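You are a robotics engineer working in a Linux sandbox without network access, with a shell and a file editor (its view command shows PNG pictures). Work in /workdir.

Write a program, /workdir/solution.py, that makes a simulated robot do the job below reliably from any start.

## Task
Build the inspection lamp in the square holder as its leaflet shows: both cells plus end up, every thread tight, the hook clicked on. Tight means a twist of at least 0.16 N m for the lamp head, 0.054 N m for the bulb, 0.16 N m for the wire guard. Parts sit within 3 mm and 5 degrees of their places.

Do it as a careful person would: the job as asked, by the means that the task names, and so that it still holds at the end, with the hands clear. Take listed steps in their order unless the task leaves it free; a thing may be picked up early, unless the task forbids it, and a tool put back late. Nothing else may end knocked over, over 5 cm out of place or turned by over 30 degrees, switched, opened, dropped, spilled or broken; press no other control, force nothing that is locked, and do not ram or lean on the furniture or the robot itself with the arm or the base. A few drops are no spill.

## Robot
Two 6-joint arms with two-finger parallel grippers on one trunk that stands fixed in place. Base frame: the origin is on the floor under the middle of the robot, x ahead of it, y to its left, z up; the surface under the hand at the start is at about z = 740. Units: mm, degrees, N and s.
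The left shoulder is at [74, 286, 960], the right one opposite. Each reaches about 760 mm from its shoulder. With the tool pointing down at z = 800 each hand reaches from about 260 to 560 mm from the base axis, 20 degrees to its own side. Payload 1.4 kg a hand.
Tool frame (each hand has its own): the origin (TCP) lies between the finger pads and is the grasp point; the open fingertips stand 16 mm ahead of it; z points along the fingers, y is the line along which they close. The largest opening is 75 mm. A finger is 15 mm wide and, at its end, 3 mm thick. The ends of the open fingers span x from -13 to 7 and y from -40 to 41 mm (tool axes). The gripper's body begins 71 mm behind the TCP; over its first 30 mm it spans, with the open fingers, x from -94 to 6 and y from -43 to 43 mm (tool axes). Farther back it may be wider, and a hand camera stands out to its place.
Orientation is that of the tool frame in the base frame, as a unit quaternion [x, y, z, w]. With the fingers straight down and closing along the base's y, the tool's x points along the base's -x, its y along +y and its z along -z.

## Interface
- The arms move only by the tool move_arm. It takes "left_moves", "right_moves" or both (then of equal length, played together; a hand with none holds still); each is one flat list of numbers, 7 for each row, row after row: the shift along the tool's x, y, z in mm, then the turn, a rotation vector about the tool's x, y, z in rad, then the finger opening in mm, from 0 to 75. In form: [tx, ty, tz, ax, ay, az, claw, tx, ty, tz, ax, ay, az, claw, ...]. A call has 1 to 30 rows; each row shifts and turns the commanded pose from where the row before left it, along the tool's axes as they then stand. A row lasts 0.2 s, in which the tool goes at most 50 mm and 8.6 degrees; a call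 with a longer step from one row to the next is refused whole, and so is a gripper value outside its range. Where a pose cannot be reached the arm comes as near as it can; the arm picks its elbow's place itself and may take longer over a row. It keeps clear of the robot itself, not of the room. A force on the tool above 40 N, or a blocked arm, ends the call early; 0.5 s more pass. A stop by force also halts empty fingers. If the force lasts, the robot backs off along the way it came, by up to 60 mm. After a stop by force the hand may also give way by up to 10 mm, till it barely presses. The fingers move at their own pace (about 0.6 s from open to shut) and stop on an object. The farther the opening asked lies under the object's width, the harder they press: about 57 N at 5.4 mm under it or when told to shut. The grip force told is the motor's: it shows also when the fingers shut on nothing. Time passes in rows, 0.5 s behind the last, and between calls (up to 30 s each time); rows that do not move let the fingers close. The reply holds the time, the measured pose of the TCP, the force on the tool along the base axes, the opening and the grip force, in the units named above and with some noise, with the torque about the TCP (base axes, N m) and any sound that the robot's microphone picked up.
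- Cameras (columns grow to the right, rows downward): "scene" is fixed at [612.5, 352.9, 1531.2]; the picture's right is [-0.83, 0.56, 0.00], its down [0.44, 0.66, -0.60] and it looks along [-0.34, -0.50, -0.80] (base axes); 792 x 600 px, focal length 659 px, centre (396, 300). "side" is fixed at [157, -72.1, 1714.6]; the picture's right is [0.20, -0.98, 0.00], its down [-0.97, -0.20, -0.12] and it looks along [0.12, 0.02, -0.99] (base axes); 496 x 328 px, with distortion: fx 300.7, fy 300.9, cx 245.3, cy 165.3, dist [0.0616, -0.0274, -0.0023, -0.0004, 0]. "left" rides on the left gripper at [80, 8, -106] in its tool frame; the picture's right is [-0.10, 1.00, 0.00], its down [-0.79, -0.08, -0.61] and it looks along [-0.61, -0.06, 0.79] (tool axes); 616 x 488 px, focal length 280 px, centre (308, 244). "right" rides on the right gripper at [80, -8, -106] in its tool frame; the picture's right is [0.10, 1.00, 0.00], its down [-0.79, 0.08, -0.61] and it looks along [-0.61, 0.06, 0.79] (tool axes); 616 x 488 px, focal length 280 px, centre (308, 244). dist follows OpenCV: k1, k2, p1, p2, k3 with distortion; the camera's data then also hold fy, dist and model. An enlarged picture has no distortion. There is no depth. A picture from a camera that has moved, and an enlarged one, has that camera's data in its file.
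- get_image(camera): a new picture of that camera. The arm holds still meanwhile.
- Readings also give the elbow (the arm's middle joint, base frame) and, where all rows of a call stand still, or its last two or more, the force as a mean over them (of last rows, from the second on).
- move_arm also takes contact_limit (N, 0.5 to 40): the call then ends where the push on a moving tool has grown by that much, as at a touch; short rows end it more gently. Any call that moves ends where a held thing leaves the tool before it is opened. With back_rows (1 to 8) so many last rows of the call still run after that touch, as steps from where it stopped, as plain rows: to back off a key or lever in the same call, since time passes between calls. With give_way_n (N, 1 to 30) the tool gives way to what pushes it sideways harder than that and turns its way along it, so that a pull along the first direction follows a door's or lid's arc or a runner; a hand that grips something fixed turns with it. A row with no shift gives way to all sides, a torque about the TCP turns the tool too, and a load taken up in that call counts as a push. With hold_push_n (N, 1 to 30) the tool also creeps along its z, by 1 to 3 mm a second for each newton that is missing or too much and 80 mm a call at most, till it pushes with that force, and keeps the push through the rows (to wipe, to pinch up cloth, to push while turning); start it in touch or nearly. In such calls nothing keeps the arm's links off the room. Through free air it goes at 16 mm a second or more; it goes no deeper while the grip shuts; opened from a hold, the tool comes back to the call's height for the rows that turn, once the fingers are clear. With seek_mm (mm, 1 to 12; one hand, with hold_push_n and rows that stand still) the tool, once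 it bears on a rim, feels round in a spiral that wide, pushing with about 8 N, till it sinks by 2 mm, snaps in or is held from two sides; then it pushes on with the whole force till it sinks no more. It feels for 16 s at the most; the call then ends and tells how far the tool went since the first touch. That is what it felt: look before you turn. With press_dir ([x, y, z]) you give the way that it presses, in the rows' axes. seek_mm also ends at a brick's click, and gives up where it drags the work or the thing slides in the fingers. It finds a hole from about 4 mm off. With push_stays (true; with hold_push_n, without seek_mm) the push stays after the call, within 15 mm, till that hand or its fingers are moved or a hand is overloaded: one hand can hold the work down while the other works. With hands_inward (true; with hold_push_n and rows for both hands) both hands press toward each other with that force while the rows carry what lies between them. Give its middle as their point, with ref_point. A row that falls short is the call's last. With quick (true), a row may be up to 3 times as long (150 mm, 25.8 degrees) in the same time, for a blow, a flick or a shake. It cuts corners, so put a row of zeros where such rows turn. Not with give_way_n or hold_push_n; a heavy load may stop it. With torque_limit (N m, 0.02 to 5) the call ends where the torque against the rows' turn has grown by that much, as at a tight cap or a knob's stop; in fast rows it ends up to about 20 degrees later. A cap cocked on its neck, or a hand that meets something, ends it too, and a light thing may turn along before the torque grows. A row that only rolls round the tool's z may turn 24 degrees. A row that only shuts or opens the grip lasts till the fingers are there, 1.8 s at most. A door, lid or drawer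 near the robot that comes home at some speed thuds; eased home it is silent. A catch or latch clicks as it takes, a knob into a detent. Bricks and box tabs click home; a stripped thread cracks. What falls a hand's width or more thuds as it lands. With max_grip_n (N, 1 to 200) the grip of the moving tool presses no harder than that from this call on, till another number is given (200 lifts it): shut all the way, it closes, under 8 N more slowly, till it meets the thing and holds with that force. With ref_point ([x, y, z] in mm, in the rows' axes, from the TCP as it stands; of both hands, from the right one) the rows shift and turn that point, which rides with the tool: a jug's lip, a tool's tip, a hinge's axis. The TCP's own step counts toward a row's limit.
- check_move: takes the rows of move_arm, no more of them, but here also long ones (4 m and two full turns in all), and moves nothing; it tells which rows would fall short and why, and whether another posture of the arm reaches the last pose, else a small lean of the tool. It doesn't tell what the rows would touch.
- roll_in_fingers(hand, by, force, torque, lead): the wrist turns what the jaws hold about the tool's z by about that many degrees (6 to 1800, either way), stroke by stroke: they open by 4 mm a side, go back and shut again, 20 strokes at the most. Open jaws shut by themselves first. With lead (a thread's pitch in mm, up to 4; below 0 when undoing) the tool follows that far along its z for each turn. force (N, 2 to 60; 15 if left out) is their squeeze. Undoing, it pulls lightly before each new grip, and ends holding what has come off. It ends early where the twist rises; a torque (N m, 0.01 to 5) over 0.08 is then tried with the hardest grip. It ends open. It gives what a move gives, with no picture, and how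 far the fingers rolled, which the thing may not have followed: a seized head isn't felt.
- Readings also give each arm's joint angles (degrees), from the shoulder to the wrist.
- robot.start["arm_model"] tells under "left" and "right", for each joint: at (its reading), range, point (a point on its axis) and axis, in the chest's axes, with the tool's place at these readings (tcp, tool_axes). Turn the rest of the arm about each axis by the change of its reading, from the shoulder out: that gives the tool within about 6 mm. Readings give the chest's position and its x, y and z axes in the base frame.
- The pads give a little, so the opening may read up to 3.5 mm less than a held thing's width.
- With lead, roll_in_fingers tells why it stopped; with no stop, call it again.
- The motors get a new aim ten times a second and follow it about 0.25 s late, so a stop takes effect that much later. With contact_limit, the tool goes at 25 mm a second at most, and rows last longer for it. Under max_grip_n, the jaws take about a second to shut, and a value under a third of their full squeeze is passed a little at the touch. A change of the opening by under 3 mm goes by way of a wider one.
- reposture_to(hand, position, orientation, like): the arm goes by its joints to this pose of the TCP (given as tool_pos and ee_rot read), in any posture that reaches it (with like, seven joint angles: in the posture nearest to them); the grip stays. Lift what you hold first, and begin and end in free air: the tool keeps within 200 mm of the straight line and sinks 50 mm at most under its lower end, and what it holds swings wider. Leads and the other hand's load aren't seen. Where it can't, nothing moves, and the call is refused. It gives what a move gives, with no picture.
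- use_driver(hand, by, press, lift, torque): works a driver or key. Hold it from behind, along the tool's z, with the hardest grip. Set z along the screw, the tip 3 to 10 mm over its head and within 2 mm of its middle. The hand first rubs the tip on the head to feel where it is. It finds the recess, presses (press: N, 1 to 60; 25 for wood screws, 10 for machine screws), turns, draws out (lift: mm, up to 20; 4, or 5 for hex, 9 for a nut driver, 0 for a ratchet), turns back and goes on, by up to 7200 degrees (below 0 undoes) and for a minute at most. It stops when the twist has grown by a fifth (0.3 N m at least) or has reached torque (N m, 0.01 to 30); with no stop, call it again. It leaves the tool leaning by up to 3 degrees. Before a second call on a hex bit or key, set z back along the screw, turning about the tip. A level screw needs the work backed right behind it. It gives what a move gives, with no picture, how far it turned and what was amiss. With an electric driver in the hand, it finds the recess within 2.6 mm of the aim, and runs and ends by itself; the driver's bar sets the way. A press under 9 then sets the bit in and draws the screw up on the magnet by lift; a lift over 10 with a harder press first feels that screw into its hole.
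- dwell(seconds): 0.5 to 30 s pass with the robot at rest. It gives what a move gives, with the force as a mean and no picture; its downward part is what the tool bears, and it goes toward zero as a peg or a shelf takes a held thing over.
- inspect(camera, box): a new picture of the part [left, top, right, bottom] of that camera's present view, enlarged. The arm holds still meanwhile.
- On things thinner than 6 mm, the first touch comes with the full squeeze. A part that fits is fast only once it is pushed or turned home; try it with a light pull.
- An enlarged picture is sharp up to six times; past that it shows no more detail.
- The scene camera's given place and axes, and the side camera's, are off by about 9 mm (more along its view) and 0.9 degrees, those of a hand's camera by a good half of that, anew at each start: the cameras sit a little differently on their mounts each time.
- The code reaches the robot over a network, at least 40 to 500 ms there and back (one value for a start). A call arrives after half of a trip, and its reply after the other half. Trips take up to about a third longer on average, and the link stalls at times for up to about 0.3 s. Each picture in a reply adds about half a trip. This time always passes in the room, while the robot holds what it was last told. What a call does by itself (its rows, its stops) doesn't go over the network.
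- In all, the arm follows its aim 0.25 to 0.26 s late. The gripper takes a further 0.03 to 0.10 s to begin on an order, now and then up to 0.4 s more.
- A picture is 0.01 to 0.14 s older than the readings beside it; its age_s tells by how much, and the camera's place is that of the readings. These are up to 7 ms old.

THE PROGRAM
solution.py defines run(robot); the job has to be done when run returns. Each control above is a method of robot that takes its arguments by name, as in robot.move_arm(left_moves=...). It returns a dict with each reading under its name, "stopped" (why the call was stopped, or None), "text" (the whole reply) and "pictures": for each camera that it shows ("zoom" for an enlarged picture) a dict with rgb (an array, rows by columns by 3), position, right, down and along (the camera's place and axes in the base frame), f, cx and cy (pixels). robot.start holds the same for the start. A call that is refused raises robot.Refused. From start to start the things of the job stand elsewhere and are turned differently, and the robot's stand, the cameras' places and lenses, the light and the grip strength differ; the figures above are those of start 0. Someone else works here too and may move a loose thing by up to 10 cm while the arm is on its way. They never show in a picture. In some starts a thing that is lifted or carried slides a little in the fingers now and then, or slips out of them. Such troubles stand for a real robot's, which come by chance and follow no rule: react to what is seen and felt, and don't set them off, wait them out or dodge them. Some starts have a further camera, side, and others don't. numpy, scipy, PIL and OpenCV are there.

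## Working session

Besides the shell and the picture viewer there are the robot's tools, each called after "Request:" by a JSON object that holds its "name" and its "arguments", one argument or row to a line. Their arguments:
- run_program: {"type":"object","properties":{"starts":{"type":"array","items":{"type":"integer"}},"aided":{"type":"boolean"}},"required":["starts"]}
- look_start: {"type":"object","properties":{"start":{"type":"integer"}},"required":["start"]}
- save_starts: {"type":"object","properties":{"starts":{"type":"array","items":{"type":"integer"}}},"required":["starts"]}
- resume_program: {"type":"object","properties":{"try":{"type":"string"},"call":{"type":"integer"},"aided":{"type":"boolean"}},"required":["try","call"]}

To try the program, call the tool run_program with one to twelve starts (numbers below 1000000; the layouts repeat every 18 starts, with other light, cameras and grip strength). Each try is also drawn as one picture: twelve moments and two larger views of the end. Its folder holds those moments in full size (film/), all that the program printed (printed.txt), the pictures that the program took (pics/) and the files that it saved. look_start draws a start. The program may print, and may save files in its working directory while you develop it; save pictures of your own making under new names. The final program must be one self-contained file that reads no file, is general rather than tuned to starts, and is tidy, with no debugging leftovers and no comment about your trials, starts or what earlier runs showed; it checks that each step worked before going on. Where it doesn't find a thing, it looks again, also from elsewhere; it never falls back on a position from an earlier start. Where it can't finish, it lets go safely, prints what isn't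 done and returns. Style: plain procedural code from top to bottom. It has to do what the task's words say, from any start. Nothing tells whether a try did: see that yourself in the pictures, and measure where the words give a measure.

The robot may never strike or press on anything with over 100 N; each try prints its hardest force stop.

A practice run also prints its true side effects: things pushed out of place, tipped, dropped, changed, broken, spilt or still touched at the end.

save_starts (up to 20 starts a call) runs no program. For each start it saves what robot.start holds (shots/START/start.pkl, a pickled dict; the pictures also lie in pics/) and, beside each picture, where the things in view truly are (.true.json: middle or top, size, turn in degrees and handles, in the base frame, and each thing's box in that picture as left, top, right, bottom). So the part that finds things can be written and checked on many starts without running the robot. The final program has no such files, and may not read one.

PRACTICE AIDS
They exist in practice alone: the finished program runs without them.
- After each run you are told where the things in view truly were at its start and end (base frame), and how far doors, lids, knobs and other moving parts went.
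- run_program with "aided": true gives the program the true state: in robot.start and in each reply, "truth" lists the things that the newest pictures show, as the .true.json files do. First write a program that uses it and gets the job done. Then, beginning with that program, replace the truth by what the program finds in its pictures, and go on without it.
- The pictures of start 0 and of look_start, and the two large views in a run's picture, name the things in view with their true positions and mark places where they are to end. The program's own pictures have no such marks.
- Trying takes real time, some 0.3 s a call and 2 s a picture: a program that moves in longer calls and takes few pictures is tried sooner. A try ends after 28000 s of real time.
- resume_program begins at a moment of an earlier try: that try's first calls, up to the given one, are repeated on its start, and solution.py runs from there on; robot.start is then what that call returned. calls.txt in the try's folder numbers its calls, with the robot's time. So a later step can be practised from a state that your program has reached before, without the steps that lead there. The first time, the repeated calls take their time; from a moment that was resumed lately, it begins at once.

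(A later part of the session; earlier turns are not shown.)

Request:
{"name": "run_program", "arguments": {
  "starts": [10,7,4,13,1,2,3,5],
  "aided": true
}}

```text
start 10: the program ran to its end; ended at 811 s after 380 calls; force stops 0; side effects: none; picture: runs/017_start10/film.png
truly, at the start (base frame, mm): lamp handle middle [372.0, 10.0, 794.0], turned 3.0 degrees; dry cell middle [521.0, 170.0, 765.0], turned -137.0 degrees; dry cell middle [357.0, 134.0, 765.0], turned 157.0 degrees; reflector middle [294.0, -150.0, 748.0], turned -80.0 degrees; lamp globe middle [510.0, 62.0, 774.0], turned 15.0 degrees; lamp head middle [607.0, 127.0, 758.0], turned 136.0 degrees; bulb middle [456.0, -112.0, 765.0], turned -26.0 degrees; wire guard middle [532.0, -189.0, 783.0], turned -6.0 degrees; swivel hook middle [394.0, 61.0, 767.0], turned 3.0 degrees; red scrap tray middle [365.0, 350.0, 752.0], turned -87.0 degrees; black thumb nut middle [465.0, 469.0, 876.0], turned -90.0 degrees; stripped gear middle [515.0, 365.0, 754.0], turned -90.0 degrees; yellow banana plug middle [541.0, -379.0, 747.0], turned 90.0 degrees; yellow patch lead middle [395.0, -457.0, 743.0]; gearbox cover middle [465.0, 530.0, 858.0], turned -90.0 degrees
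truly, at the end (base frame, mm): lamp handle middle [465.0, -10.0, 799.0], turned 0.0 degrees; dry cell middle [465.0, -9.0, 778.0], turned -162.0 degrees; reflector middle [464.0, -10.0, 875.0], turned -5.0 degrees; lamp globe middle [468.0, -12.0, 905.0], turned 76.0 degrees; lamp head middle [465.0, -10.0, 863.0], turned 116.0 degrees; bulb middle [465.0, -10.0, 893.0], turned -66.0 degrees; wire guard middle [532.0, -189.0, 783.0], turned -6.0 degrees; swivel hook middle [394.0, 61.0, 767.0], turned 3.0 degrees; yellow patch lead middle [395.0, -457.0, 743.0]; lamp leaflet middle [775.0, 56.0, 873.0], turned -89.0 degrees; yellow banana plug middle [541.0, -379.0, 747.0], turned 90.0 degrees; yellow banana plug middle [541.0, -535.0, 747.0], turned 90.0 degrees; blue banana plug middle [541.0, -582.0, 747.0], turned 90.0 degrees; red scrap tray middle [365.0, 350.0, 752.0], turned -87.0 degrees; stripped gear middle [515.0, 365.0, 754.0], turned -90.0 degrees

start 7: the program ran to its end; ended at 1077 s after 474 calls; force stops 0; side effects: none; picture: runs/017_start7/film.png
truly, at the start (base frame, mm): lamp handle middle [417.0, 110.0, 794.0], turned 83.0 degrees; dry cell middle [336.0, 116.0, 765.0], turned 164.0 degrees; dry cell middle [206.0, 20.0, 765.0], turned 28.0 degrees; reflector middle [518.0, -36.0, 748.0], turned -107.0 degrees; lamp globe middle [483.0, -102.0, 774.0], turned 19.0 degrees; lamp head middle [542.0, 193.0, 758.0], turned 48.0 degrees; bulb middle [374.0, 46.0, 765.0], turned -161.0 degrees; wire guard middle [371.0, -218.0, 783.0], turned -75.0 degrees; swivel hook middle [204.0, -203.0, 767.0], turned 37.0 degrees; red scrap tray middle [265.0, 300.0, 752.0], turned -87.0 degrees; stripped gear middle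 [415.0, 315.0, 754.0], turned -90.0 degrees; black thumb nut middle [365.0, 419.0, 876.0], turned -90.0 degrees; yellow banana plug middle [441.0, -429.0, 747.0], turned 90.0 degrees; lamp leaflet middle [652.0, -94.0, 873.0], turned -89.0 degrees; gearbox cover middle [365.0, 480.0, 858.0], turned -90.0 degrees; yellow patch lead middle [295.0, -507.0, 743.0]
truly, at the end (base frame, mm): lamp handle middle [365.0, -60.0, 799.0], turned 89.0 degrees; dry cell middle [365.0, -60.0, 778.0], turned 142.0 degrees; dry cell middle [366.0, -60.0, 828.0], turned 115.0 degrees; reflector middle [365.0, -61.0, 875.0], turned -165.0 degrees; lamp globe middle [365.0, -60.0, 901.0], turned 28.0 degrees; lamp head middle [365.0, -60.0, 863.0], turned 9.0 degrees; bulb middle [365.0, -60.0, 893.0], turned -131.0 degrees; wire guard middle [365.0, -60.0, 911.0], turned -76.0 degrees; swivel hook middle [204.0, -203.0, 767.0], turned 37.0 degrees; yellow patch lead middle [295.0, -507.0, 743.0]; yellow banana plug middle [441.0, -429.0, 747.0], turned 90.0 degrees; yellow banana plug middle [441.0, -585.0, 747.0], turned 90.0 degrees; lamp leaflet middle [652.0, -94.0, 873.0], turned -89.0 degrees; blue banana plug middle [441.0, -632.0, 747.0], turned 90.0 degrees; red scrap tray middle [265.0, 300.0, 752.0], turned -87.0 degrees; stripped gear middle [415.0, 315.0, 754.0], turned -90.0 degrees

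start 4: the program ran to its end; ended at 778 s after 392 calls; force stops 0; side effects: il handle on the floor; il cell0 on the floor; il cell1 on the floor; il head on the floor; il reflector on the floor; picture: runs/017_start4/film.png
truly, at the start (base frame, mm): lamp handle middle [505.0, 114.0, 794.0], turned -39.0 degrees; dry cell middle [439.0, 179.0, 765.0], turned 102.0 degrees; dry cell middle [342.0, 167.0, 765.0], turned -22.0 degrees; reflector middle [385.0, 33.0, 748.0], turned 121.0 degrees; lamp globe middle [577.0, 115.0, 774.0], turned -115.0 degrees; lamp head middle [511.0, 205.0, 758.0], turned -2.0 degrees; bulb middle [580.0, -119.0, 765.0], turned -171.0 degrees; wire guard middle [371.0, -201.0, 783.0], turned 2.0 degrees; swivel hook middle [498.0, -125.0, 767.0], turned 55.0 degrees; black thumb nut middle [515.0, 469.0, 876.0], turned -90.0 degrees; gearbox cover middle [515.0, 530.0, 858.0], turned -90.0 degrees; red scrap tray middle [415.0, 350.0, 752.0], turned -87.0 degrees; yellow patch lead middle [445.0, -457.0, 743.0]; stripped gear middle [565.0, 365.0, 754.0], turned -90.0 degrees; yellow banana plug middle [591.0, -379.0, 747.0], turned 90.0 degrees; yellow banana plug middle [591.0, -535.0, 747.0], turned 90.0 degrees
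truly, at the end (base frame, mm): lamp handle middle [253.0, 535.0, 23.0], turned 18.0 degrees; dry cell middle [259.0, 517.0, 20.0], turned -159.0 degrees; dry cell middle [243.0, 564.0, 24.0], turned -171.0 degrees; reflector middle [228.0, 613.0, 27.0], turned -168.0 degrees; lamp globe middle [370.0, -10.0, 759.0], turned -84.0 degrees; lamp head middle [233.0, 595.0, 27.0], turned 27.0 degrees; bulb middle [515.0, -10.0, 761.0], turned -174.0 degrees; wire guard middle [542.0, -100.0, 767.0], turned 45.0 degrees; swivel hook middle [362.0, 67.0, 750.0], turned 24.0 degrees; black thumb nut middle [515.0, 469.0, 876.0], turned -90.0 degrees; gearbox cover middle [515.0, 530.0, 858.0], turned -90.0 degrees; red scrap tray middle [415.0, 350.0, 752.0], turned -87.0 degrees; yellow patch lead middle [445.0, -457.0, 743.0]; stripped gear middle [565.0, 365.0, 754.0], turned -90.0 degrees; yellow banana plug middle [591.0, -379.0, 747.0], turned 90.0 degrees; yellow banana plug middle [591.0, -535.0, 747.0], turned 90.0 degrees

start 13: the program ran to its end; ended at 173 s after 76 calls; force stops 0; side effects: none; picture: runs/017_start13/film.png
truly, at the start (base frame, mm): lamp handle middle [408.0, -4.0, 794.0], turned -57.0 degrees; dry cell middle [544.0, 126.0, 765.0], turned -53.0 degrees; dry cell middle [404.0, 196.0, 765.0], turned -116.0 degrees; reflector middle [558.0, 60.0, 748.0], turned 101.0 degrees; lamp globe middle [339.0, -104.0, 774.0], turned 177.0 degrees; lamp head middle [258.0, 15.0, 758.0], turned -97.0 degrees; bulb middle [312.0, 257.0, 765.0], turned -23.0 degrees; wire guard middle [505.0, -114.0, 783.0], turned -75.0 degrees; swivel hook middle [260.0, -69.0, 767.0], turned 115.0 degrees; red scrap tray middle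 [315.0, 450.0, 752.0], turned -87.0 degrees; yellow banana plug middle [491.0, -279.0, 747.0], turned 90.0 degrees; yellow patch lead middle [345.0, -357.0, 743.0]; black thumb nut middle [415.0, 569.0, 876.0], turned -90.0 degrees; stripped gear middle [465.0, 465.0, 754.0], turned -90.0 degrees; gearbox cover middle [415.0, 630.0, 858.0], turned -90.0 degrees
truly, at the end (base frame, mm): lamp handle middle [470.0, 85.0, 776.0], turned 146.0 degrees; dry cell middle [544.0, 126.0, 765.0], turned -53.0 degrees; dry cell middle [404.0, 196.0, 765.0], turned -116.0 degrees; reflector middle [558.0, 60.0, 748.0], turned 101.0 degrees; lamp globe middle [339.0, -104.0, 774.0], turned 177.0 degrees; lamp head middle [258.0, 15.0, 758.0], turned -97.0 degrees; bulb middle [312.0, 257.0, 765.0], turned -23.0 degrees; wire guard middle [505.0, -114.0, 783.0], turned -75.0 degrees; swivel hook middle [260.0, -69.0, 767.0], turned 115.0 degrees; yellow patch lead middle [345.0, -357.0, 743.0]; lamp leaflet middle [725.0, 135.0, 873.0], turned -88.0 degrees; yellow banana plug middle [491.0, -435.0, 747.0], turned 90.0 degrees; blue banana plug middle [491.0, -482.0, 747.0], turned 90.0 degrees; yellow banana plug middle [491.0, -279.0, 747.0], turned 90.0 degrees; red scrap tray middle [315.0, 450.0, 752.0], turned -87.0 degrees; stripped gear middle [465.0, 465.0, 754.0], turned -90.0 degrees

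start 1: the program ran to its end; ended at 1147 s after 509 calls; force stops 0; side effects: none; picture: runs/017_start1/film.png
truly, at the start (base frame, mm): lamp handle middle [615.0, -159.0, 794.0], turned -99.0 degrees; dry cell middle [467.0, 193.0, 765.0], turned 132.0 degrees; dry cell middle [520.0, 156.0, 765.0], turned -168.0 degrees; reflector middle [504.0, -155.0, 748.0], turned 143.0 degrees; lamp globe middle [390.0, 130.0, 774.0], turned 169.0 degrees; lamp head middle [592.0, 4.0, 758.0], turned -125.0 degrees; bulb middle [576.0, 114.0, 765.0], turned -117.0 degrees; wire guard middle [510.0, -233.0, 783.0], turned 78.0 degrees; swivel hook middle [424.0, -134.0, 767.0], turned 23.0 degrees; black thumb nut middle [465.0, 419.0, 876.0], turned -90.0 degrees; gearbox cover middle [465.0, 480.0, 858.0], turned -90.0 degrees; yellow patch lead middle [395.0, -507.0, 743.0]; red scrap tray middle [365.0, 300.0, 752.0], turned -87.0 degrees; yellow banana plug middle [541.0, -429.0, 747.0], turned 90.0 degrees; stripped gear middle [515.0, 315.0, 754.0], turned -90.0 degrees; yellow banana plug middle [541.0, -585.0, 747.0], turned 90.0 degrees
truly, at the end (base frame, mm): lamp handle middle [465.0, -60.0, 799.0], turned -90.0 degrees; dry cell middle [465.0, -60.0, 778.0], turned 106.0 degrees; dry cell middle [465.0, -60.0, 828.0], turned 165.0 degrees; reflector middle [464.0, -60.0, 875.0], turned 132.0 degrees; lamp globe middle [464.0, -60.0, 901.0], turned 148.0 degrees; lamp head middle [465.0, -60.0, 863.0], turned -141.0 degrees; bulb middle [465.0, -60.0, 893.0], turned -115.0 degrees; wire guard middle [465.0, -60.0, 911.0], turned 100.0 degrees; swivel hook middle [465.0, -60.0, 975.0], turned 9.0 degrees; black thumb nut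 middle [465.0, 419.0, 876.0], turned -90.0 degrees; gearbox cover middle [465.0, 480.0, 858.0], turned -90.0 degrees; yellow patch lead middle [395.0, -507.0, 743.0]; red scrap tray middle [365.0, 300.0, 752.0], turned -87.0 degrees; yellow banana plug middle [541.0, -429.0, 747.0], turned 90.0 degrees; yellow banana plug middle [541.0, -585.0, 747.0], turned 90.0 degrees; stripped gear middle [515.0, 315.0, 754.0], turned -90.0 degrees

start 2: the program ran to its end; ended at 148 s after 62 calls; force stops 0; side effects: none; picture: runs/017_start2/film.png
truly, at the start (base frame, mm): lamp handle middle [512.0, 73.0, 794.0], turned 173.0 degrees; dry cell middle [368.0, 212.0, 765.0], turned -126.0 degrees; dry cell middle [198.0, 49.0, 765.0], turned -1.0 degrees; reflector middle [414.0, 61.0, 748.0], turned 21.0 degrees; lamp globe middle [298.0, -37.0, 774.0], turned -79.0 degrees; lamp head middle [222.0, -28.0, 758.0], turned 168.0 degrees; bulb middle [376.0, -179.0, 765.0], turned -60.0 degrees; wire guard middle [460.0, -126.0, 783.0], turned -45.0 degrees; swivel hook middle [355.0, 92.0, 767.0], turned 71.0 degrees; red scrap tray middle [265.0, 300.0, 752.0], turned -87.0 degrees; stripped gear middle [415.0, 315.0, 754.0], turned -90.0 degrees; black thumb nut middle [365.0, 419.0, 876.0], turned -90.0 degrees; gearbox cover middle [365.0, 480.0, 858.0], turned -90.0 degrees; yellow banana plug middle [441.0, -429.0, 747.0], turned 90.0 degrees; lamp leaflet middle [671.0, -59.0, 873.0], turned -93.0 degrees; yellow patch lead middle [295.0, -507.0, 743.0]
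truly, at the end (base frame, mm): lamp handle middle [365.0, -60.0, 799.0], turned 180.0 degrees; dry cell middle [365.0, -60.0, 778.0], turned -156.0 degrees; dry cell middle [198.0, 49.0, 765.0], turned -1.0 degrees; reflector middle [414.0, 61.0, 748.0], turned 21.0 degrees; lamp globe middle [298.0, -37.0, 774.0], turned -79.0 degrees; lamp head middle [222.0, -28.0, 758.0], turned 168.0 degrees; bulb middle [376.0, -179.0, 765.0], turned -60.0 degrees; wire guard middle [460.0, -126.0, 783.0], turned -45.0 degrees; swivel hook middle [355.0, 92.0, 767.0], turned 71.0 degrees; yellow patch lead middle [295.0, -507.0, 743.0]; yellow banana plug middle [441.0, -429.0, 747.0], turned 90.0 degrees; yellow banana plug middle [441.0, -585.0, 747.0], turned 90.0 degrees; blue banana plug middle [441.0, -632.0, 747.0], turned 90.0 degrees; lamp leaflet middle [671.0, -59.0, 873.0], turned -93.0 degrees; stripped gear middle [415.0, 315.0, 754.0], turned -90.0 degrees

start 3: the program ran to its end; ended at 853 s after 393 calls; force stops 0; side effects: none; picture: runs/017_start3/film.png
truly, at the start (base frame, mm): lamp handle middle [616.0, 17.0, 794.0], turned 124.0 degrees; dry cell middle [473.0, 178.0, 765.0], turned 125.0 degrees; dry cell middle [337.0, 282.0, 765.0], turned -18.0 degrees; reflector middle [624.0, -58.0, 748.0], turned -37.0 degrees; lamp globe middle [343.0, -129.0, 774.0], turned 108.0 degrees; lamp head middle [602.0, 229.0, 758.0], turned 12.0 degrees; bulb middle [560.0, 115.0, 765.0], turned -147.0 degrees; wire guard middle [463.0, -116.0, 783.0], turned -123.0 degrees; swivel hook middle [322.0, 167.0, 767.0], turned -174.0 degrees; yellow patch lead middle [395.0, -407.0, 743.0]; red scrap tray middle [365.0, 400.0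, 752.0], turned -87.0 degrees; yellow banana plug middle [541.0, -485.0, 747.0], turned 90.0 degrees; black thumb nut middle [465.0, 519.0, 876.0], turned -90.0 degrees; yellow banana plug middle [541.0, -329.0, 747.0], turned 90.0 degrees; blue banana plug middle [541.0, -532.0, 747.0], turned 90.0 degrees; stripped gear middle [515.0, 415.0, 754.0], turned -90.0 degrees
truly, at the end (base frame, mm): lamp handle middle [465.0, 40.0, 799.0], turned 90.0 degrees; dry cell middle [464.0, 40.0, 778.0], turned 109.0 degrees; dry cell middle [464.0, 40.0, 828.0], turned -18.0 degrees; reflector middle [624.0, -58.0, 748.0], turned -37.0 degrees; lamp globe middle [469.0, 40.0, 908.0], turned 130.0 degrees; lamp head middle [465.0, 40.0, 863.0], turned -17.0 degrees; bulb middle [465.0, 40.0, 893.0], turned -159.0 degrees; wire guard middle [474.0, 40.0, 917.0], turned 148.0 degrees; swivel hook middle [322.0, 167.0, 767.0], turned -174.0 degrees; yellow patch lead middle [395.0, -407.0, 743.0]; lamp leaflet middle [771.0, 14.0, 873.0], turned -87.0 degrees; yellow banana plug middle [541.0, -485.0, 747.0], turned 90.0 degrees; blue banana plug middle [541.0, -532.0, 747.0], turned 90.0 degrees; yellow banana plug middle [541.0, -329.0, 747.0], turned 90.0 degrees; red scrap tray middle [365.0, 400.0, 752.0], turned -87.0 degrees; stripped gear middle [515.0, 415.0, 754.0], turned -90.0 degrees

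start 5: the program ran to its end; ended at 1424 s after 561 calls; force stops 0; side effects: none; picture: runs/017_start5/film.png
truly, at the start (base frame, mm): lamp handle middle [553.0, -60.0, 794.0], turned 105.0 degrees; dry cell middle [528.0, 260.0, 765.0], turned -35.0 degrees; dry cell middle [477.0, 81.0, 765.0], turned 101.0 degrees; reflector middle [457.0, 212.0, 748.0], turned 93.0 degrees; lamp globe middle [364.0, -57.0, 774.0], turned 55.0 degrees; lamp head middle [540.0, 11.0, 758.0], turned -91.0 degrees; bulb middle [297.0, -28.0, 765.0], turned -23.0 degrees; wire guard middle [552.0, -140.0, 783.0], turned -77.0 degrees; swivel hook middle [346.0, 38.0, 767.0], turned -167.0 degrees; red scrap tray middle [315.0, 350.0, 752.0], turned -87.0 degrees; stripped gear middle [465.0, 365.0, 754.0], turned -90.0 degrees; black thumb nut middle [415.0, 469.0, 876.0], turned -90.0 degrees; yellow banana plug middle [491.0, -379.0, 747.0], turned 90.0 degrees; yellow patch lead middle [345.0, -457.0, 743.0]; gearbox cover middle [415.0, 530.0, 858.0], turned -90.0 degrees; lamp leaflet middle [722.0, 27.0, 873.0], turned -89.0 degrees
truly, at the end (base frame, mm): lamp handle middle [415.0, -9.0, 799.0], turned 90.0 degrees; dry cell middle [415.0, -9.0, 778.0], turned -69.0 degrees; dry cell middle [414.0, -9.0, 828.0], turned 84.0 degrees; reflector middle [414.0, -10.0, 875.0], turned 56.0 degrees; lamp globe middle [415.0, -10.0, 901.0], turned 35.0 degrees; lamp head middle [415.0, -9.0, 863.0], turned -101.0 degrees; bulb middle [415.0, -9.0, 893.0], turned -8.0 degrees; wire guard middle [415.0, -9.0, 911.0], turned -79.0 degrees; swivel hook middle [414.0, -9.0, 975.0], turned -175.0 degrees; black thumb nut middle [415.0, 469.0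, 876.0], turned -90.0 degrees; gearbox cover middle [415.0, 530.0, 858.0], turned -90.0 degrees; yellow patch lead middle [345.0, -457.0, 743.0]; red scrap tray middle [315.0, 350.0, 752.0], turned -87.0 degrees; stripped gear middle [465.0, 365.0, 754.0], turned -90.0 degrees; yellow banana plug middle [491.0, -379.0, 747.0], turned 90.0 degrees; yellow banana plug middle [491.0, -535.0, 747.0], turned 90.0 degrees
```

```bash
cd /workdir; f(){ grep -v "  see" runs/017_start$1/log.txt | sed -e 's/ sd \[[^]]*\]//' -e 's/; the commanded pose is now the measured one/ CPM/' | cut -c1-190; }; f 1 | sed -n '/===== head/,$p' | awk '/===== reflector/{p=1} {if(p||/STOP|open|\(.*, (14|22|35|60)\)|text/)print}' | head -150
```

```text
[163]   text: stopped in row 9 (left hand): the torque grew by the amount asked CPM
[163] STROKE (8, 8) Mz -0.22 head -30 F [-0.5, 0.9, 0.4] w 51.3 10.6 STOP
[181] STROKE open Mz 0.04 head -49 F [-0.3, 0.1, 0.6] w 75.0 0.1 
[186] STROKE (12, 14) Mz 0.41 head -46 F [-0.8, -0.5, 0.8] w 51.3 12.8 
[188] STROKE open Mz 0.04 head -48 F [0.5, -0.5, 0.6] w 75.0 0.1 
[192] ===== reflector right [ 10.    47.82  30.55  60.55 -59.45] t 431.6 [ 503.83 -157.24  737.26]
[200] gripped 31.2 12.3
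[204] joint right reflector [0.77 0.8  0.83] at [-0.77  1.81 49.32] tilt [-0.9 -0.9] | reflector[466.0, -61.0] z893.0 t1 y126.0
[206] joint right reflector [0.76 0.8  0.84] at [ 0.84  0.32 37.84] tilt [-0.2 -0.3] | reflector[465.0, -60.0] z883.0 t0 y125.0
[207] jiggle to 25.6 at [-0.2  -1.12 28.9 ] tilt [0.2 0.1]
[208] jiggle to 24 at [ 0.02 -0.64 23.76] tilt [ 0.1 -0. ]
[209] joint right reflector [0.75 0.78 0.86] at [ 0.59 -0.4  23.77] tilt [-0.1 -0.1] | reflector[465.0, -59.0] z869.0 t0 y125.0
[212] joint right reflector [0.93 0.81 0.82] at [ 0.49 -0.63 22.24] tilt [-0.2 -0.3] | reflector[465.0, -59.0] z867.0 t0 y128.0
[213] joint scene reflector [0.93 0.83 0.84] at [ 0.26 -0.97 21.65] tilt [-0.1 -0.2] | reflector[465.0, -59.0] z867.0 t0 y128.0
[213] CHECKPOINT reflector
[213] ===== bulb right [ 45.    28.6   30.52  90.52 -29.48] t 478.6 [576.5  112.36 736.77]
[220] gripped 24.0 9.6
[224] joint right bulb [0.65 0.78 0.96] at [ 5.01  1.44 55.05] tilt [-0.1  0.3] | bulb[459.0, -61.0] z900.0 t2 y-116.0
[226] joint right bulb [0.71 0.81 0.93] at [ 1.3   1.2  38.96] tilt [-0.3 -0.3] | bulb[463.0, -61.0] z884.0 t1 y-116.0
[228] joint right bulb [0.65 0.81 0.91] at [-0.83  0.56 39.91] tilt [-0.1 -0.2] | bulb[465.0, -61.0] z885.0 t1 y-116.0
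[229] jiggle to 25.6 at [-1.66 -1.81 31.76] tilt [0.7 0.5]
[230] jiggle to 29 at [-1.91 -1.96 31.98] tilt [0.7 0.6]
[231] joint right bulb [0.61 0.85 0.96] at [-0.62 -0.92 30.93] tilt [0.9 1.1] | bulb[466.0, -59.0] z876.0 t0 y-116.0
[233] STROKE first Mz 0.03 head -29 F [-0.4, -0.9, -0.1] w 24.3 6.1 
[235]    after at [-0.05  0.03 30.55] tilt [-0.1 -0. ] bulb[465.0, -60.0] z876.0 t0 y-175.0
[238] STROKE (0, 4) Mz 0.05 head -29 F [-2.7, -3.0, -0.2] w 24.3 6.3 
[240]    after at [-0.02  0.03 29.7 ] tilt [-0. -0.] bulb[465.0, -60.0] z875.0 t0 y65.0
[243] STROKE (1, 4) Mz 0.06 head -29 F [-3.0, -4.0, 0.1] w 24.3 6.2 
[245]    after at [-0.01  0.1  28.73] tilt [-0.  -0.1] bulb[465.0, -60.0] z874.0 t0 y-55.0
[248] STROKE (2, 4) Mz 0.02 head -29 F [-1.6, -1.7, 1.0] w 24.3 6.2 
[250]    after at [-0.01  0.06 27.74] tilt [-0.  -0.1] bulb[465.0, -60.0] z873.0 t0 y-174.0
[253] STROKE (3, 4) Mz 0.07 head -29 F [-1.3, -2.8, 0.6] w 24.0 6.3 
[255]    after at [-0.01  0.08 26.84] tilt [-0.  -0.1] bulb[465.0, -60.0] z872.0 t0 y67.0
[258] STROKE (4, 4) Mz 0.11 head -29 F [0.1, -0.1, 0.7] w 24.0 5.8 
[260]    after at [-0.01  0.09 25.91] tilt [-0.  -0.1] bulb[465.0, -60.0] z871.0 t0 y-51.0
[263] STROKE (5, 4) Mz 0.03 head -29 F [-2.4, -4.2, 0.3] w 24.0 6.0 
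[265]    after at [-0.01  0.08 25.  ] tilt [-0.  -0.1] bulb[465.0, -60.0] z870.0 t0 y-170.0
[268] STROKE (6, 4) Mz 0.02 head -29 F [-3.1, -3.2, 0.9] w 24.0 4.6 
[270]    after at [ 0.01  0.11 24.02] tilt [-0.  -0.1] bulb[465.0, -60.0] z869.0 t0 y73.0
[273] STROKE (7, 4) Mz 0.1 head -29 F [-3.5, -4.7, -0.4] w 23.7 6.3 
[275]    after at [ 0.02  0.17 23.09] tilt [-0.  -0.2] bulb[465.0, -60.0] z869.0 t0 y-45.0
[278]   text: stopped in row 10 (right hand): the torque grew by the amount asked CPM
[278] STROKE (8, 4) Mz -0.12 head 34 F [0.5, -1.2, -1.1] w 23.7 6.3 STOP
[280]    after at [ 0.14 -0.07 22.87] tilt [ 0.1 -0. ] bulb[465.0, -60.0] z868.0 t0 y-101.0
[283] STROKE (9, 4) Mz 0.11 head -28 F [-2.6, -3.9, 0.4] w 24.6 5.5 
[285]    after at [-0.03  0.1  22.68] tilt [-0.  -0.1] bulb[465.0, -60.0] z868.0 t0 y-117.0
[288] STROKE (10, 4) Mz 0.11 head -28 F [-3.8, -4.8, -0.3] w 24.6 4.3 
[290]    after at [-0.03  0.05 22.63] tilt [-0. -0.] bulb[465.0, -60.0] z868.0 t0 y-117.0
[294] STROKE (11, 4) Mz 0.07 head 24 F [0.2, -0.9, 1.0] w 24.3 4.7 
[296] STROKE open Mz 0.04 head 24 F [-0.4, 0.6, 0.2] w 49.2 0.1 
[297]    after at [-0.01 -0.06 22.63] tilt [-0.1 -0. ] bulb[465.0, -60.0] z868.0 t0 y-117.0
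[301] STROKE (12, 6) Mz 0.06 head 24 F [-0.4, -1.5, 0.8] w 24.0 6.3 
[303] STROKE open Mz 0.03 head 23 F [0.5, -1.3, 1.0] w 49.2 0.0 
[304]    after at [ 0.01 -0.07 22.6 ] tilt [-0.1 -0. ] bulb[465.0, -60.0] z868.0 t0 y-117.0
[306] joint right bulb [0.71 0.82 0.91] at [ 0.1  -0.12 22.62] tilt [-0.1  0.1] | bulb[465.0, -60.0] z868.0 t0 y-117.0
[307] joint scene bulb [0.86 0.78 0.91] at [ 0.14 -0.1  22.6 ] tilt [-0.2  0.1] | bulb[465.0, -60.0] z868.0 t0 y-117.0
[307] CHECKPOINT bulb
[307] ===== globe right [ 25.    52.59  30.51  60.51 -59.49] t 707.8 [389.42 130.76 736.93]
[317] gripped 37.5 12.6
[321] joint right globe [0.75 0.78 0.77] at [ 3.95 -1.39 91.32] tilt [-0.1 -0.6] | globe[463.0, -56.0] z935.0 t0 y147.0
[323] joint right globe [0.71 0.8  0.93] at [-0.41  1.09 76.35] tilt [-0.  -0.2] | globe[466.0, -60.0] z920.0 t0 y147.0
[325] joint right globe [0.73 0.76 0.99] at [-1.39 -0.25 43.87] tilt [0.1 0.1] | globe[468.0, -59.0] z887.0 t1 y147.0
[326] jiggle to 27.700000000000003 at [-2.84 -3.08 37.74] tilt [1.  1.1]
[327] joint right globe [0.73 0.75 0.92] at [-1.47 -1.82 39.09] tilt [ 0.1 -0.1] | globe[468.0, -58.0] z883.0 t0 y147.0
[330] joint right globe [0.74 0.75 0.94] at [ 1.13  0.96 41.2 ] tilt [-0.2 -0.4] | globe[465.0, -60.0] z885.0 t0 y148.0
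[331] jiggle to 27.700000000000003 at [-2.72 -3.36 38.09] tilt [0.9 1. ]
[332] joint right globe [0.72 0.74 0.95] at [-2.09 -1.89 38.91] tilt [-0.2 -0.4] | globe[469.0, -58.0] z883.0 t0 y148.0
[335] joint right globe [0.74 0.76 0.92] at [ 0.96  0.85 41.22] tilt [-0.4 -0.4] | globe[465.0, -60.0] z885.0 t0 y148.0
[336] jiggle to 27.700000000000003 at [-0.38 -0.61 30.62] tilt [0.3 0.2]
[337] jiggle to 17.7 at [-3.31 -2.   29.2 ] tilt [1.  0.9]
[338] joint right globe [0.72 0.73 0.96] at [-0.55 -0.08 29.19] tilt [2.1 1.8] | globe[469.0, -59.0] z873.0 t2 y148.0
[341] joint right globe [0.69 0.75 0.96] at [-0.04  0.27 43.5 ] tilt [-0.2 -0.2] | globe[466.0, -59.0] z887.0 t0 y148.0
[342] jiggle to 27.700000000000003 at [-3.52 -3.79 38.56] tilt [1.2 1.2]
[343] joint right globe [0.7  0.76 0.95] at [-2.79 -1.79 39.02] tilt [ 0.1 -0.2] | globe[470.0, -58.0] z883.0 t0 y148.0
[346] joint right globe [0.72 0.75 0.93] at [ 1.67  1.35 41.24] tilt [-0.2 -0.4] | globe[464.0, -60.0] z885.0 t0 y148.0
[348] joint right globe [0.68 0.75 0.93] at [-0.63 -0.68 43.17] tilt [-0.   0.1] | globe[467.0, -59.0] z887.0 t1 y148.0
[349] jiggle to 27.700000000000003 at [-1.82  0.49 29.9 ] tilt [0.1 0.1]
[350] jiggle to 17.7 at [-4.52 -2.26 29.16] tilt [0.8 0.9]
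[351] joint right globe [0.69 0.73 0.94] at [-0.34  0.21 28.98] tilt [2.2 1.9] | globe[470.0, -58.0] z873.0 t2 y148.0
[354] joint right globe [0.68 0.75 0.91] at [-0.97  1.04 43.01] tilt [-0.1 -0.1] | globe[467.0, -60.0] z887.0 t1 y148.0
[355] jiggle to 27.700000000000003 at [-4.8  -3.6  38.41] tilt [1.1 1.3]
[356] joint right globe [0.61 0.75 0.96] at [-3.59 -2.09 38.9 ] tilt [0.3 0.2] | globe[471.0, -58.0] z883.0 t0 y149.0
[357] TROUBLE the globe does not go in
[358] jiggle to 16.7 at [-6.43 -2.5  29.25] tilt [1.1 1.2]
[361] joint right globe [0.74 0.72 0.95] at [ 0.29  0.16 22.57] tilt [ 0.1 -0. ] | globe[465.0, -59.0] z867.0 t0 y148.0
[362] joint scene globe [0.69 0.73 0.98] at [ 0.14 -0.03 22.63] tilt [0.1 0. ] | globe[465.0, -59.0] z867.0 t0 y148.0
[362] CHECKPOINT globe
[362] ===== guard right [ 35.     8.2   30.56  90.56 -29.44] t 840.6 [ 507.27 -235.44  736.59]
[369] gripped 54.3 17.2
[373] joint right guard [0.76 0.73 0.  ] at [  0.01   6.77 108.21] tilt [-0.3 -1. ] | guard[463.0, -66.0] z953.0 t1 y100.0
[375] joint right guard [0.76 0.73 0.  ] at [ 2.43  1.71 89.22] tilt [-0.6 -0.7] | guard[463.0, -60.0] z934.0 t1 y101.0
[377] joint right guard [0.74 0.82 0.91] at [-0.51 -0.55 35.51] tilt [0.1 0.2] | guard[465.0, -60.0] z881.0 t0 y101.0
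[378] jiggle to 21 at [-0.24 -0.39 27.31] tilt [0.  0.2]
[379] joint right guard [0.74 0.81 0.  ] at [-0.76 -0.96 27.13] tilt [-0.4 -0.3] | guard[465.0, -60.0] z873.0 t0 y101.0
[381] STROKE first Mz 0.05 head -28 F [-2.6, -3.4, 0.2] w 54.6 10.7 
[383]    after at [-0.01  0.05 27.48] tilt [0. 0.] guard[465.0, -60.0] z873.0 t0 y42.0
[386] STROKE (0, 8) Mz 0.02 head -29 F [-3.9, -4.3, 0.7] w 54.3 9.2 
[388]    after at [-0.    0.03 26.68] tilt [-0.  0.] guard[465.0, -60.0] z872.0 t0 y-78.0
[391] STROKE (1, 8) Mz 0.09 head -29 F [-4.0, -4.7, 2.0] w 53.7 10.1 
[393]    after at [-0.    0.05 26.02] tilt [-0. -0.] guard[465.0, -60.0] z872.0 t0 y162.0
[396] STROKE (2, 8) Mz 0.09 head -29 F [-2.6, -4.5, -0.5] w 53.7 9.8 
[398]    after at [ 0.   -0.03 25.37] tilt [-0.  0.] guard[465.0, -60.0] z871.0 t0 y50.0
[401] STROKE (3, 8) Mz 0.1 head -29 F [-0.5, -2.3, 0.0] w 54.3 9.4 
[403]    after at [ 0.01  0.03 24.9 ] tilt [0. 0.] guard[465.0, -60.0] z870.0 t0 y-67.0
[406] STROKE (4, 8) Mz 0.06 head -29 F [1.1, -1.6, 1.2] w 54.6 10.6 
[408]    after at [-0.    0.01 24.29] tilt [ 0. -0.] guard[465.0, -60.0] z870.0 t0 y173.0
[411] STROKE (5, 8) Mz 0.09 head -29 F [1.7, 1.2, 1.9] w 54.0 9.9 
[413]    after at [ 0.01  0.03 23.79] tilt [ 0. -0.] guard[465.0, -60.0] z869.0 t0 y53.0
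[416] STROKE (6, 8) Mz 0.09 head -29 F [-3.9, -4.8, 0.6] w 54.0 5.2 
[418]    after at [-0.    0.01 22.99] tilt [ 0.  -0.1] guard[465.0, -60.0] z868.0 t0 y-63.0
[421] STROKE (7, 8) Mz 0.0 head -29 F [0.8, 0.7, 0.4] w 54.6 10.6 
[423]    after at [-0.   -0.01 22.6 ] tilt [ 0. -0.] guard[465.0, -60.0] z868.0 t0 y178.0
[426]   text: stopped in row 11 (right hand): the torque grew by the amount asked CPM
[426] STROKE (8, 8) Mz -0.06 head 29 F [1.6, 1.6, -0.4] w 54.3 9.9 STOP
[428]    after at [ 0.  -0.  22.2] tilt [-0.1 -0.1] guard[465.0, -60.0] z867.0 t0 y114.0
[431] STROKE (9, 8) Mz 0.12 head -29 F [-2.5, -4.3, -0.1] w 51.3 7.4 
[433]    after at [ 0.01 -0.01 22.12] tilt [-0. -0.] guard[465.0, -60.0] z867.0 t0 y100.0
[436]   text: stopped in row 4 (right hand): the torque grew by the amount asked CPM
[436] STROKE (10, 8) Mz -0.05 head 86 F [-2.6, -0.4, -0.7] w 54.3 8.7 STOP
[438]    after at [ 0.07  0.02 22.05] tilt [ 0. -0.] guard[465.0, -60.0] z867.0 t0 y102.0
[442] STROKE (11, 8) Mz 0.16 head 24 F [0.4, -0.6, 0.0] w 54.6 8.2 
[444] STROKE open Mz 0.02 head 23 F [1.3, -0.4, 1.1] w 75.0 0.1 
[445]    after at [ 0.09 -0.05 22.07] tilt [-0.1 -0.1] guard[465.0, -60.0] z867.0 t0 y99.0
[449] STROKE (12, 14) Mz 0.14 head 25 F [-0.4, -0.8, 1.0] w 54.3 9.2 
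[451] STROKE open Mz 0.03 head 23 F [-1.5, -0.6, -0.3] w 75.0 0.1 
[452]    after at [ 0.08 -0.05 22.12] tilt [-0.1 -0.1] guard[465.0, -60.0] z867.0 t0 y99.0
[456] STROKE (13, 22) Mz 0.33 head 25 F [0.9, -1.4, -0.4] w 54.0 20.2 
[458] STROKE open Mz 0.08 head 23 F [-0.1, -0.2, -0.2] w 75.0 0.2 
[459]    after at [ 0.05 -0.02 22.12] tilt [-0.1 -0.1] guard[465.0, -60.0] z867.0 t0 y99.0
[463] STROKE (14, 35) Mz 0.38 head 25 F [-0.1, -0.8, 0.7] w 54.0 27.3 
[465] STROKE open Mz 0.0 head 24 F [0.5, -0.1, 0.4] w 75.0 0.2 
[466]    after at [ 0.09 -0.05 22.18] tilt [-0.1 -0. ] guard[465.0, -60.0] z867.0 t0 y99.0
[470] STROKE (15, 60) Mz 0.66 head 27 F [0.9, -0.6, -0.2] w 54.0 51.1 
[472] STROKE open Mz 0.03 head 24 F [-0.2, -0.6, 0.5] w 75.0 0.0 
[473]    after at [ 0.08 -0.05 22.12] tilt [-0.1 -0. ] guard[465.0, -60.0] z867.0 t0 y99.0
[475] joint right guard [0.81 0.6  0.99] at [ 0.09 -0.02 22.05] tilt [-0.1 -0.1] | guard[465.0, -60.0] z867.0 t0 y99.0
[476] joint scene guard [0.7  0.62 0.97] at [ 0.08 -0.04 22.05] tilt [-0.1 -0.1] | guard[465.0, -60.0] z867.0 t0 y99.0
[476] CHECKPOINT guard
[476] ===== hook right [ 30.    44.43  30.48  60.48 -59.52] t 1085.0 [ 422.13 -135.39  737.2 ]
[483] gripped 22.2 40.6
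[487] joint right hook [0.88 0.71] at [ -0.66  -0.86 107.69] tilt [0.8 0.1] | hook[465.0, -62.0] z976.0 t0 y8.0
[489] joint right hook [0.88 0.71] at [ 0.79  1.02 89.71] tilt [0.3 0. ] | hook[464.0, -59.0] z958.0 t1 y9.0
[490] jiggle to 78 at [ 1.56 -0.17 80.82] tilt [-0.6  0.1]
[491] joint right hook [0.85 0.76] at [ 0.5   0.02 80.59] tilt [-1.3  0.3] | hook[465.0, -60.0] z949.0 t1 y9.0
[492] push at [ 1.43 -0.61 80.26] tilt [-1.6  0.4]
[493]   text: heard: snap
[493] push at [ 0.48 -0.25 79.37] tilt [-1.8  0.4]
[494] push at [ 1.31 -1.02 79.53] tilt [-2.2  0.4]
[495] push at [ 3.18 -0.89 79.25] tilt [-2.7  0.6]
[496] push at [ 5.35 -1.76 79.27] tilt [-3.5  0.6]
```

```bash
cd /workdir; f(){ grep -v "  see" runs/017_start$1/log.txt | sed -e 's/ sd \[[^]]*\]//' -e 's/; the commanded pose is now the measured one/ CPM/' -e 's/ tilt \[[^]]*\]//'| cut -c1-170; }; f 1 | tail -13;  for s in 10 7 4 13 2 3 5; do echo "######## $s"; f $s | grep -E "variant|=====|TROUBLE|LOST|NOW|heard|Error|STOP|STROKE \(.*, (9|14|22|35|60)\)|^\[[0-9]*\] T " | sed -e 's/F \[[^]]*\]//' -e 's/\[ *[-0-9. ]*\] t .*//'; done
```

```text
[494] push at [ 1.31 -1.02 79.53]
[495] push at [ 3.18 -0.89 79.25]
[496] push at [ 5.35 -1.76 79.27]
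[497] push at [ 7.91 -1.42 79.08]
[498] push at [ 9.56 -1.71 79.18]
[499] push at [12.7  -2.45 79.17]
[500] push at [15.62 -3.18 79.15]
[501] push at [19.72 -4.01 79.12]
[502] joint right hook [0.49 0.4 ] at [18.4  -1.94 77.93] | hook[483.0, -50.0] z947.0 t4 y9.0
[506] joint right hook [0.94 0.73] at [ 0.03  0.02 79.59] | hook[465.0, -60.0] z948.0 t0 y9.0
[507] joint scene hook [0.9  0.76] at [-0.05  0.03 79.63] | hook[465.0, -60.0] z948.0 t0 y9.0
[507] CHECKPOINT hook
[509] handle[465.0, -60.0] z745.0 t0 y-90.0 cell[465.0, -60.0] z753.0 t0 y106.0 cell[465.0, -60.0] z803.0 t0 y165.0 reflector[464.0, -60.0] z867.0 t0 y132.0 globe[464.0, 
######## 10
[15] variant 2
[15] ===== handle right 
[41] ===== cell 1 left 
[62] ===== cell 2 left 
[82] ===== head left 
[148] STROKE (8, 8) Mz -0.2 head -27  w 51.4 7.4 STOP
[153] STROKE (9, 8) Mz -0.03 head -39  w 51.4 8.4 STOP
[158] STROKE (10, 8) Mz -0.14 head 9  w 51.5 4.7 STOP
[171] STROKE (12, 14) Mz 0.41 head -42  w 51.4 15.3 
[177] ===== reflector left 
[211] ===== bulb right 
[277] STROKE (8, 4) Mz -0.09 head 57  w 23.8 7.3 STOP
[307] STROKE (13, 9) Mz 0.17 head 29  w 23.9 10.8 
[314] STROKE (14, 14) Mz 0.16 head 29  w 23.9 10.1 
[321] STROKE (15, 22) Mz 0.3 head 30  w 23.8 18.1 
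[328] STROKE (16, 35) Mz 0.45 head 31  w 23.4 34.4 
[334] ===== globe left 
[378] TROUBLE the globe does not go in
[380] TROUBLE the left arm stopped: out of reach
######## 7
[15] variant 1
[15] ===== handle right 
[19] TROUBLE the handle is not where it was
[19] LOST handle hand at [416.27 109.3  838.87] part would be [417.88 110.51 739.76] w 61.0
[24] NOW handle[417.0, 110.0] z740.0 t0 y83.0
[24] ===== handle right 
[50] ===== cell 1 right 
[70] ===== cell 2 left 
[92] ===== head left 
[158] STROKE (8, 8) Mz -0.19 head -43  w 51.2 6.9 STOP
[163] STROKE (9, 8) Mz -0.13 head 4  w 51.2 7.7 STOP
[181] STROKE (12, 14) Mz 0.31 head -55  w 51.5 11.3 
[188] STROKE (13, 22) Mz 0.61 head -53  w 51.0 18.5 
[195] STROKE (14, 35) Mz 0.6 head -53  w 51.2 33.0 
[202] STROKE (15, 60) Mz 1.3 head -50  w 50.7 57.8 
[208] ===== reflector left 
[210] TROUBLE the reflector is not where it was
[210] LOST reflector hand at [511.03   2.9  815.09] part would be [518.31 -35.19 737.38] w 55.7
[214] NOW reflector[443.0, 21.0] z740.0 t0 y-114.0
[214] ===== reflector left 
[234] ===== bulb left 
[299] STROKE (8, 4) Mz -0.07 head -42  w 23.8 6.2 STOP
[304] STROKE (9, 4) Mz -0.08 head 7  w 24.4 4.2 STOP
[323] ===== globe left 
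[374] TROUBLE the globe does not go in
[379] ===== guard left 
[445] STROKE (8, 8) Mz -0.07 head -49  w 53.8 5.7 STOP
[468] STROKE (12, 14) Mz 0.3 head -55  w 54.6 11.7 
[474] ===== hook left 
[474] TROUBLE no clear way for the left hand
######## 4
[15] variant 0
[15] ===== handle left 
[39] ===== cell 1 left 
[41] TROUBLE the cell 1 is not where it was
[41] LOST cell 1 hand at [412.85 185.23 851.41] part would be [438.11 178.87 740.8 ] w 50.6
[45] NOW cell[477.0, 106.0] z740.0 t0 y97.0 cell[342.0, 167.0] z740.0 t0 y-22.0
[45] ===== cell 1 left 
[67] ===== cell 2 left 
[89] ===== head left 
[158] STROKE (8, 8) Mz -0.21 head -25  w 51.4 7.2 STOP
[163] STROKE (9, 8) Mz -0.09 head 3  w 51.4 8.4 STOP
[181] STROKE (12, 14) Mz 0.5 head -39  w 50.9 11.8 
[187] ===== reflector left 
[214] ===== bulb right 
[237]   text: heard: thud
[241]   text: heard: thud, thud
[265] ===== globe left 
[290] ===== guard left 
[312]   text: heard: thud
[329] STROKE (2, 14) Mz 0.06 head -42  w 0.0 0.0 
[336] STROKE (3, 22) Mz 0.04 head -42  w 0.0 0.0 
[343] STROKE (4, 35) Mz -0.01 head -42  w 0.0 46.1 
[350] STROKE (5, 60) Mz -0.03 head -42  w 0.0 46.4 
[356] ===== hook right 
[387]   text: heard: thud, thud
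######## 13
[15] variant 0
[15] ===== handle left 
[25] TROUBLE the left arm stopped: stopped in row 7 (left hand): the held thing left the tool CPM
[25] TROUBLE the left arm stopped: stopped in row 7 (left hand): the held thing left the tool CPM
[25] LOST handle hand at [405.32   9.32 917.54] part would be [408.49   8.95 831.27] w 11.6
[29] NOW handle[400.0, 1.0] z740.0 t0 y-48.0
[29] ===== handle left 
[74] TROUBLE the handle does not go in
[76] TROUBLE the left arm stopped: out of reach
######## 2
[15] variant 0
[15] ===== handle left 
[42] ===== cell 1 left 
    say('=====',name,plan['hand'],np.array([plan['tilt'],plan['pick'],plan['put'],*plan['swing']])/DEG,'t',DEV['t'],place_of(name))
TypeError: 'NoneType' object is not subscriptable
######## 3
[15] variant 0
[15] ===== handle left 
[41] ===== cell 1 left 
[63] ===== cell 2 left 
[83] ===== head left 
[145] STROKE (8, 8) Mz -0.17 head -19  w 51.2 11.0 STOP
[150] STROKE (9, 8) Mz -0.29 head 22  w 51.5 11.7 STOP
[163] STROKE (11, 14) Mz 0.45 head -37  w 51.2 12.7 
[169] ===== reflector right 
[172] TROUBLE the reflector is not where it was
[172] LOST reflector hand at [600.88 -91.59 817.48] part would be [624.5  -57.16 742.63] w 56.1
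[176] NOW reflector[624.0, -58.0] z740.0 t0 y-37.0
[176] ===== reflector right 
[178] TROUBLE the reflector is not where it was
[178] LOST reflector hand at [598.8  -92.45 816.39] part would be [624.   -58.   742.55] w 56.1
[182] NOW reflector[624.0, -58.0] z740.0 t0 y-37.0
[182] ===== reflector right 
[188] TROUBLE the reflector is not where it was
[188] LOST reflector hand at [630.31 -57.16 769.11] part would be [629.96 -53.95 742.49] w 56.1
[192] NOW reflector[624.0, -58.0] z740.0 t0 y-37.0
[192] ===== bulb left 
[255] STROKE (8, 4) Mz -0.04 head -11  w 24.1 6.7 STOP
[284] ===== globe left 
[333] TROUBLE the globe does not go in
[338] ===== guard left 
[387] TROUBLE the guard does not go in
######## 5
[15] variant 0
[15] ===== handle right 
[39] ===== cell 1 left 
[60] ===== cell 2 left 
[82] ===== head left 
[149] STROKE (8, 8) Mz -0.24 head -32  w 51.3 7.2 STOP
[154] STROKE (9, 8) Mz -0.01 head -5  w 51.3 8.6 STOP
[172] STROKE (12, 14) Mz 0.23 head -47  w 51.3 13.8 
[178] ===== reflector left 
[203] ===== bulb left 
[272] STROKE (8, 4) Mz -0.07 head -33  w 24.0 4.5 STOP
[301] ===== globe right 
[351] TROUBLE the globe does not go in
[356] ===== guard right 
[358] TROUBLE the guard is not where it was
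[358] LOST guard hand at [ 514.81 -148.47  815.72] part would be [ 553.23 -138.57  740.67] w 75.1
[362] NOW guard[588.0, -72.0] z740.0 t0 y-79.0
[362] ===== guard right 
[429] TROUBLE the guard does not go in
[487] STROKE (10, 8) Mz -0.05 head 84  w 54.5 8.3 STOP
[500] STROKE (12, 14) Mz 0.46 head 34  w 54.3 14.9 
[507] STROKE (13, 22) Mz 0.63 head 35  w 54.3 23.1 
[514] STROKE (14, 35) Mz 0.8 head 36  w 54.0 34.0 
[521] STROKE (15, 60) Mz 1.35 head 38  w 53.7 56.3 
[527] ===== hook left 
[545]   text: heard: snap
```

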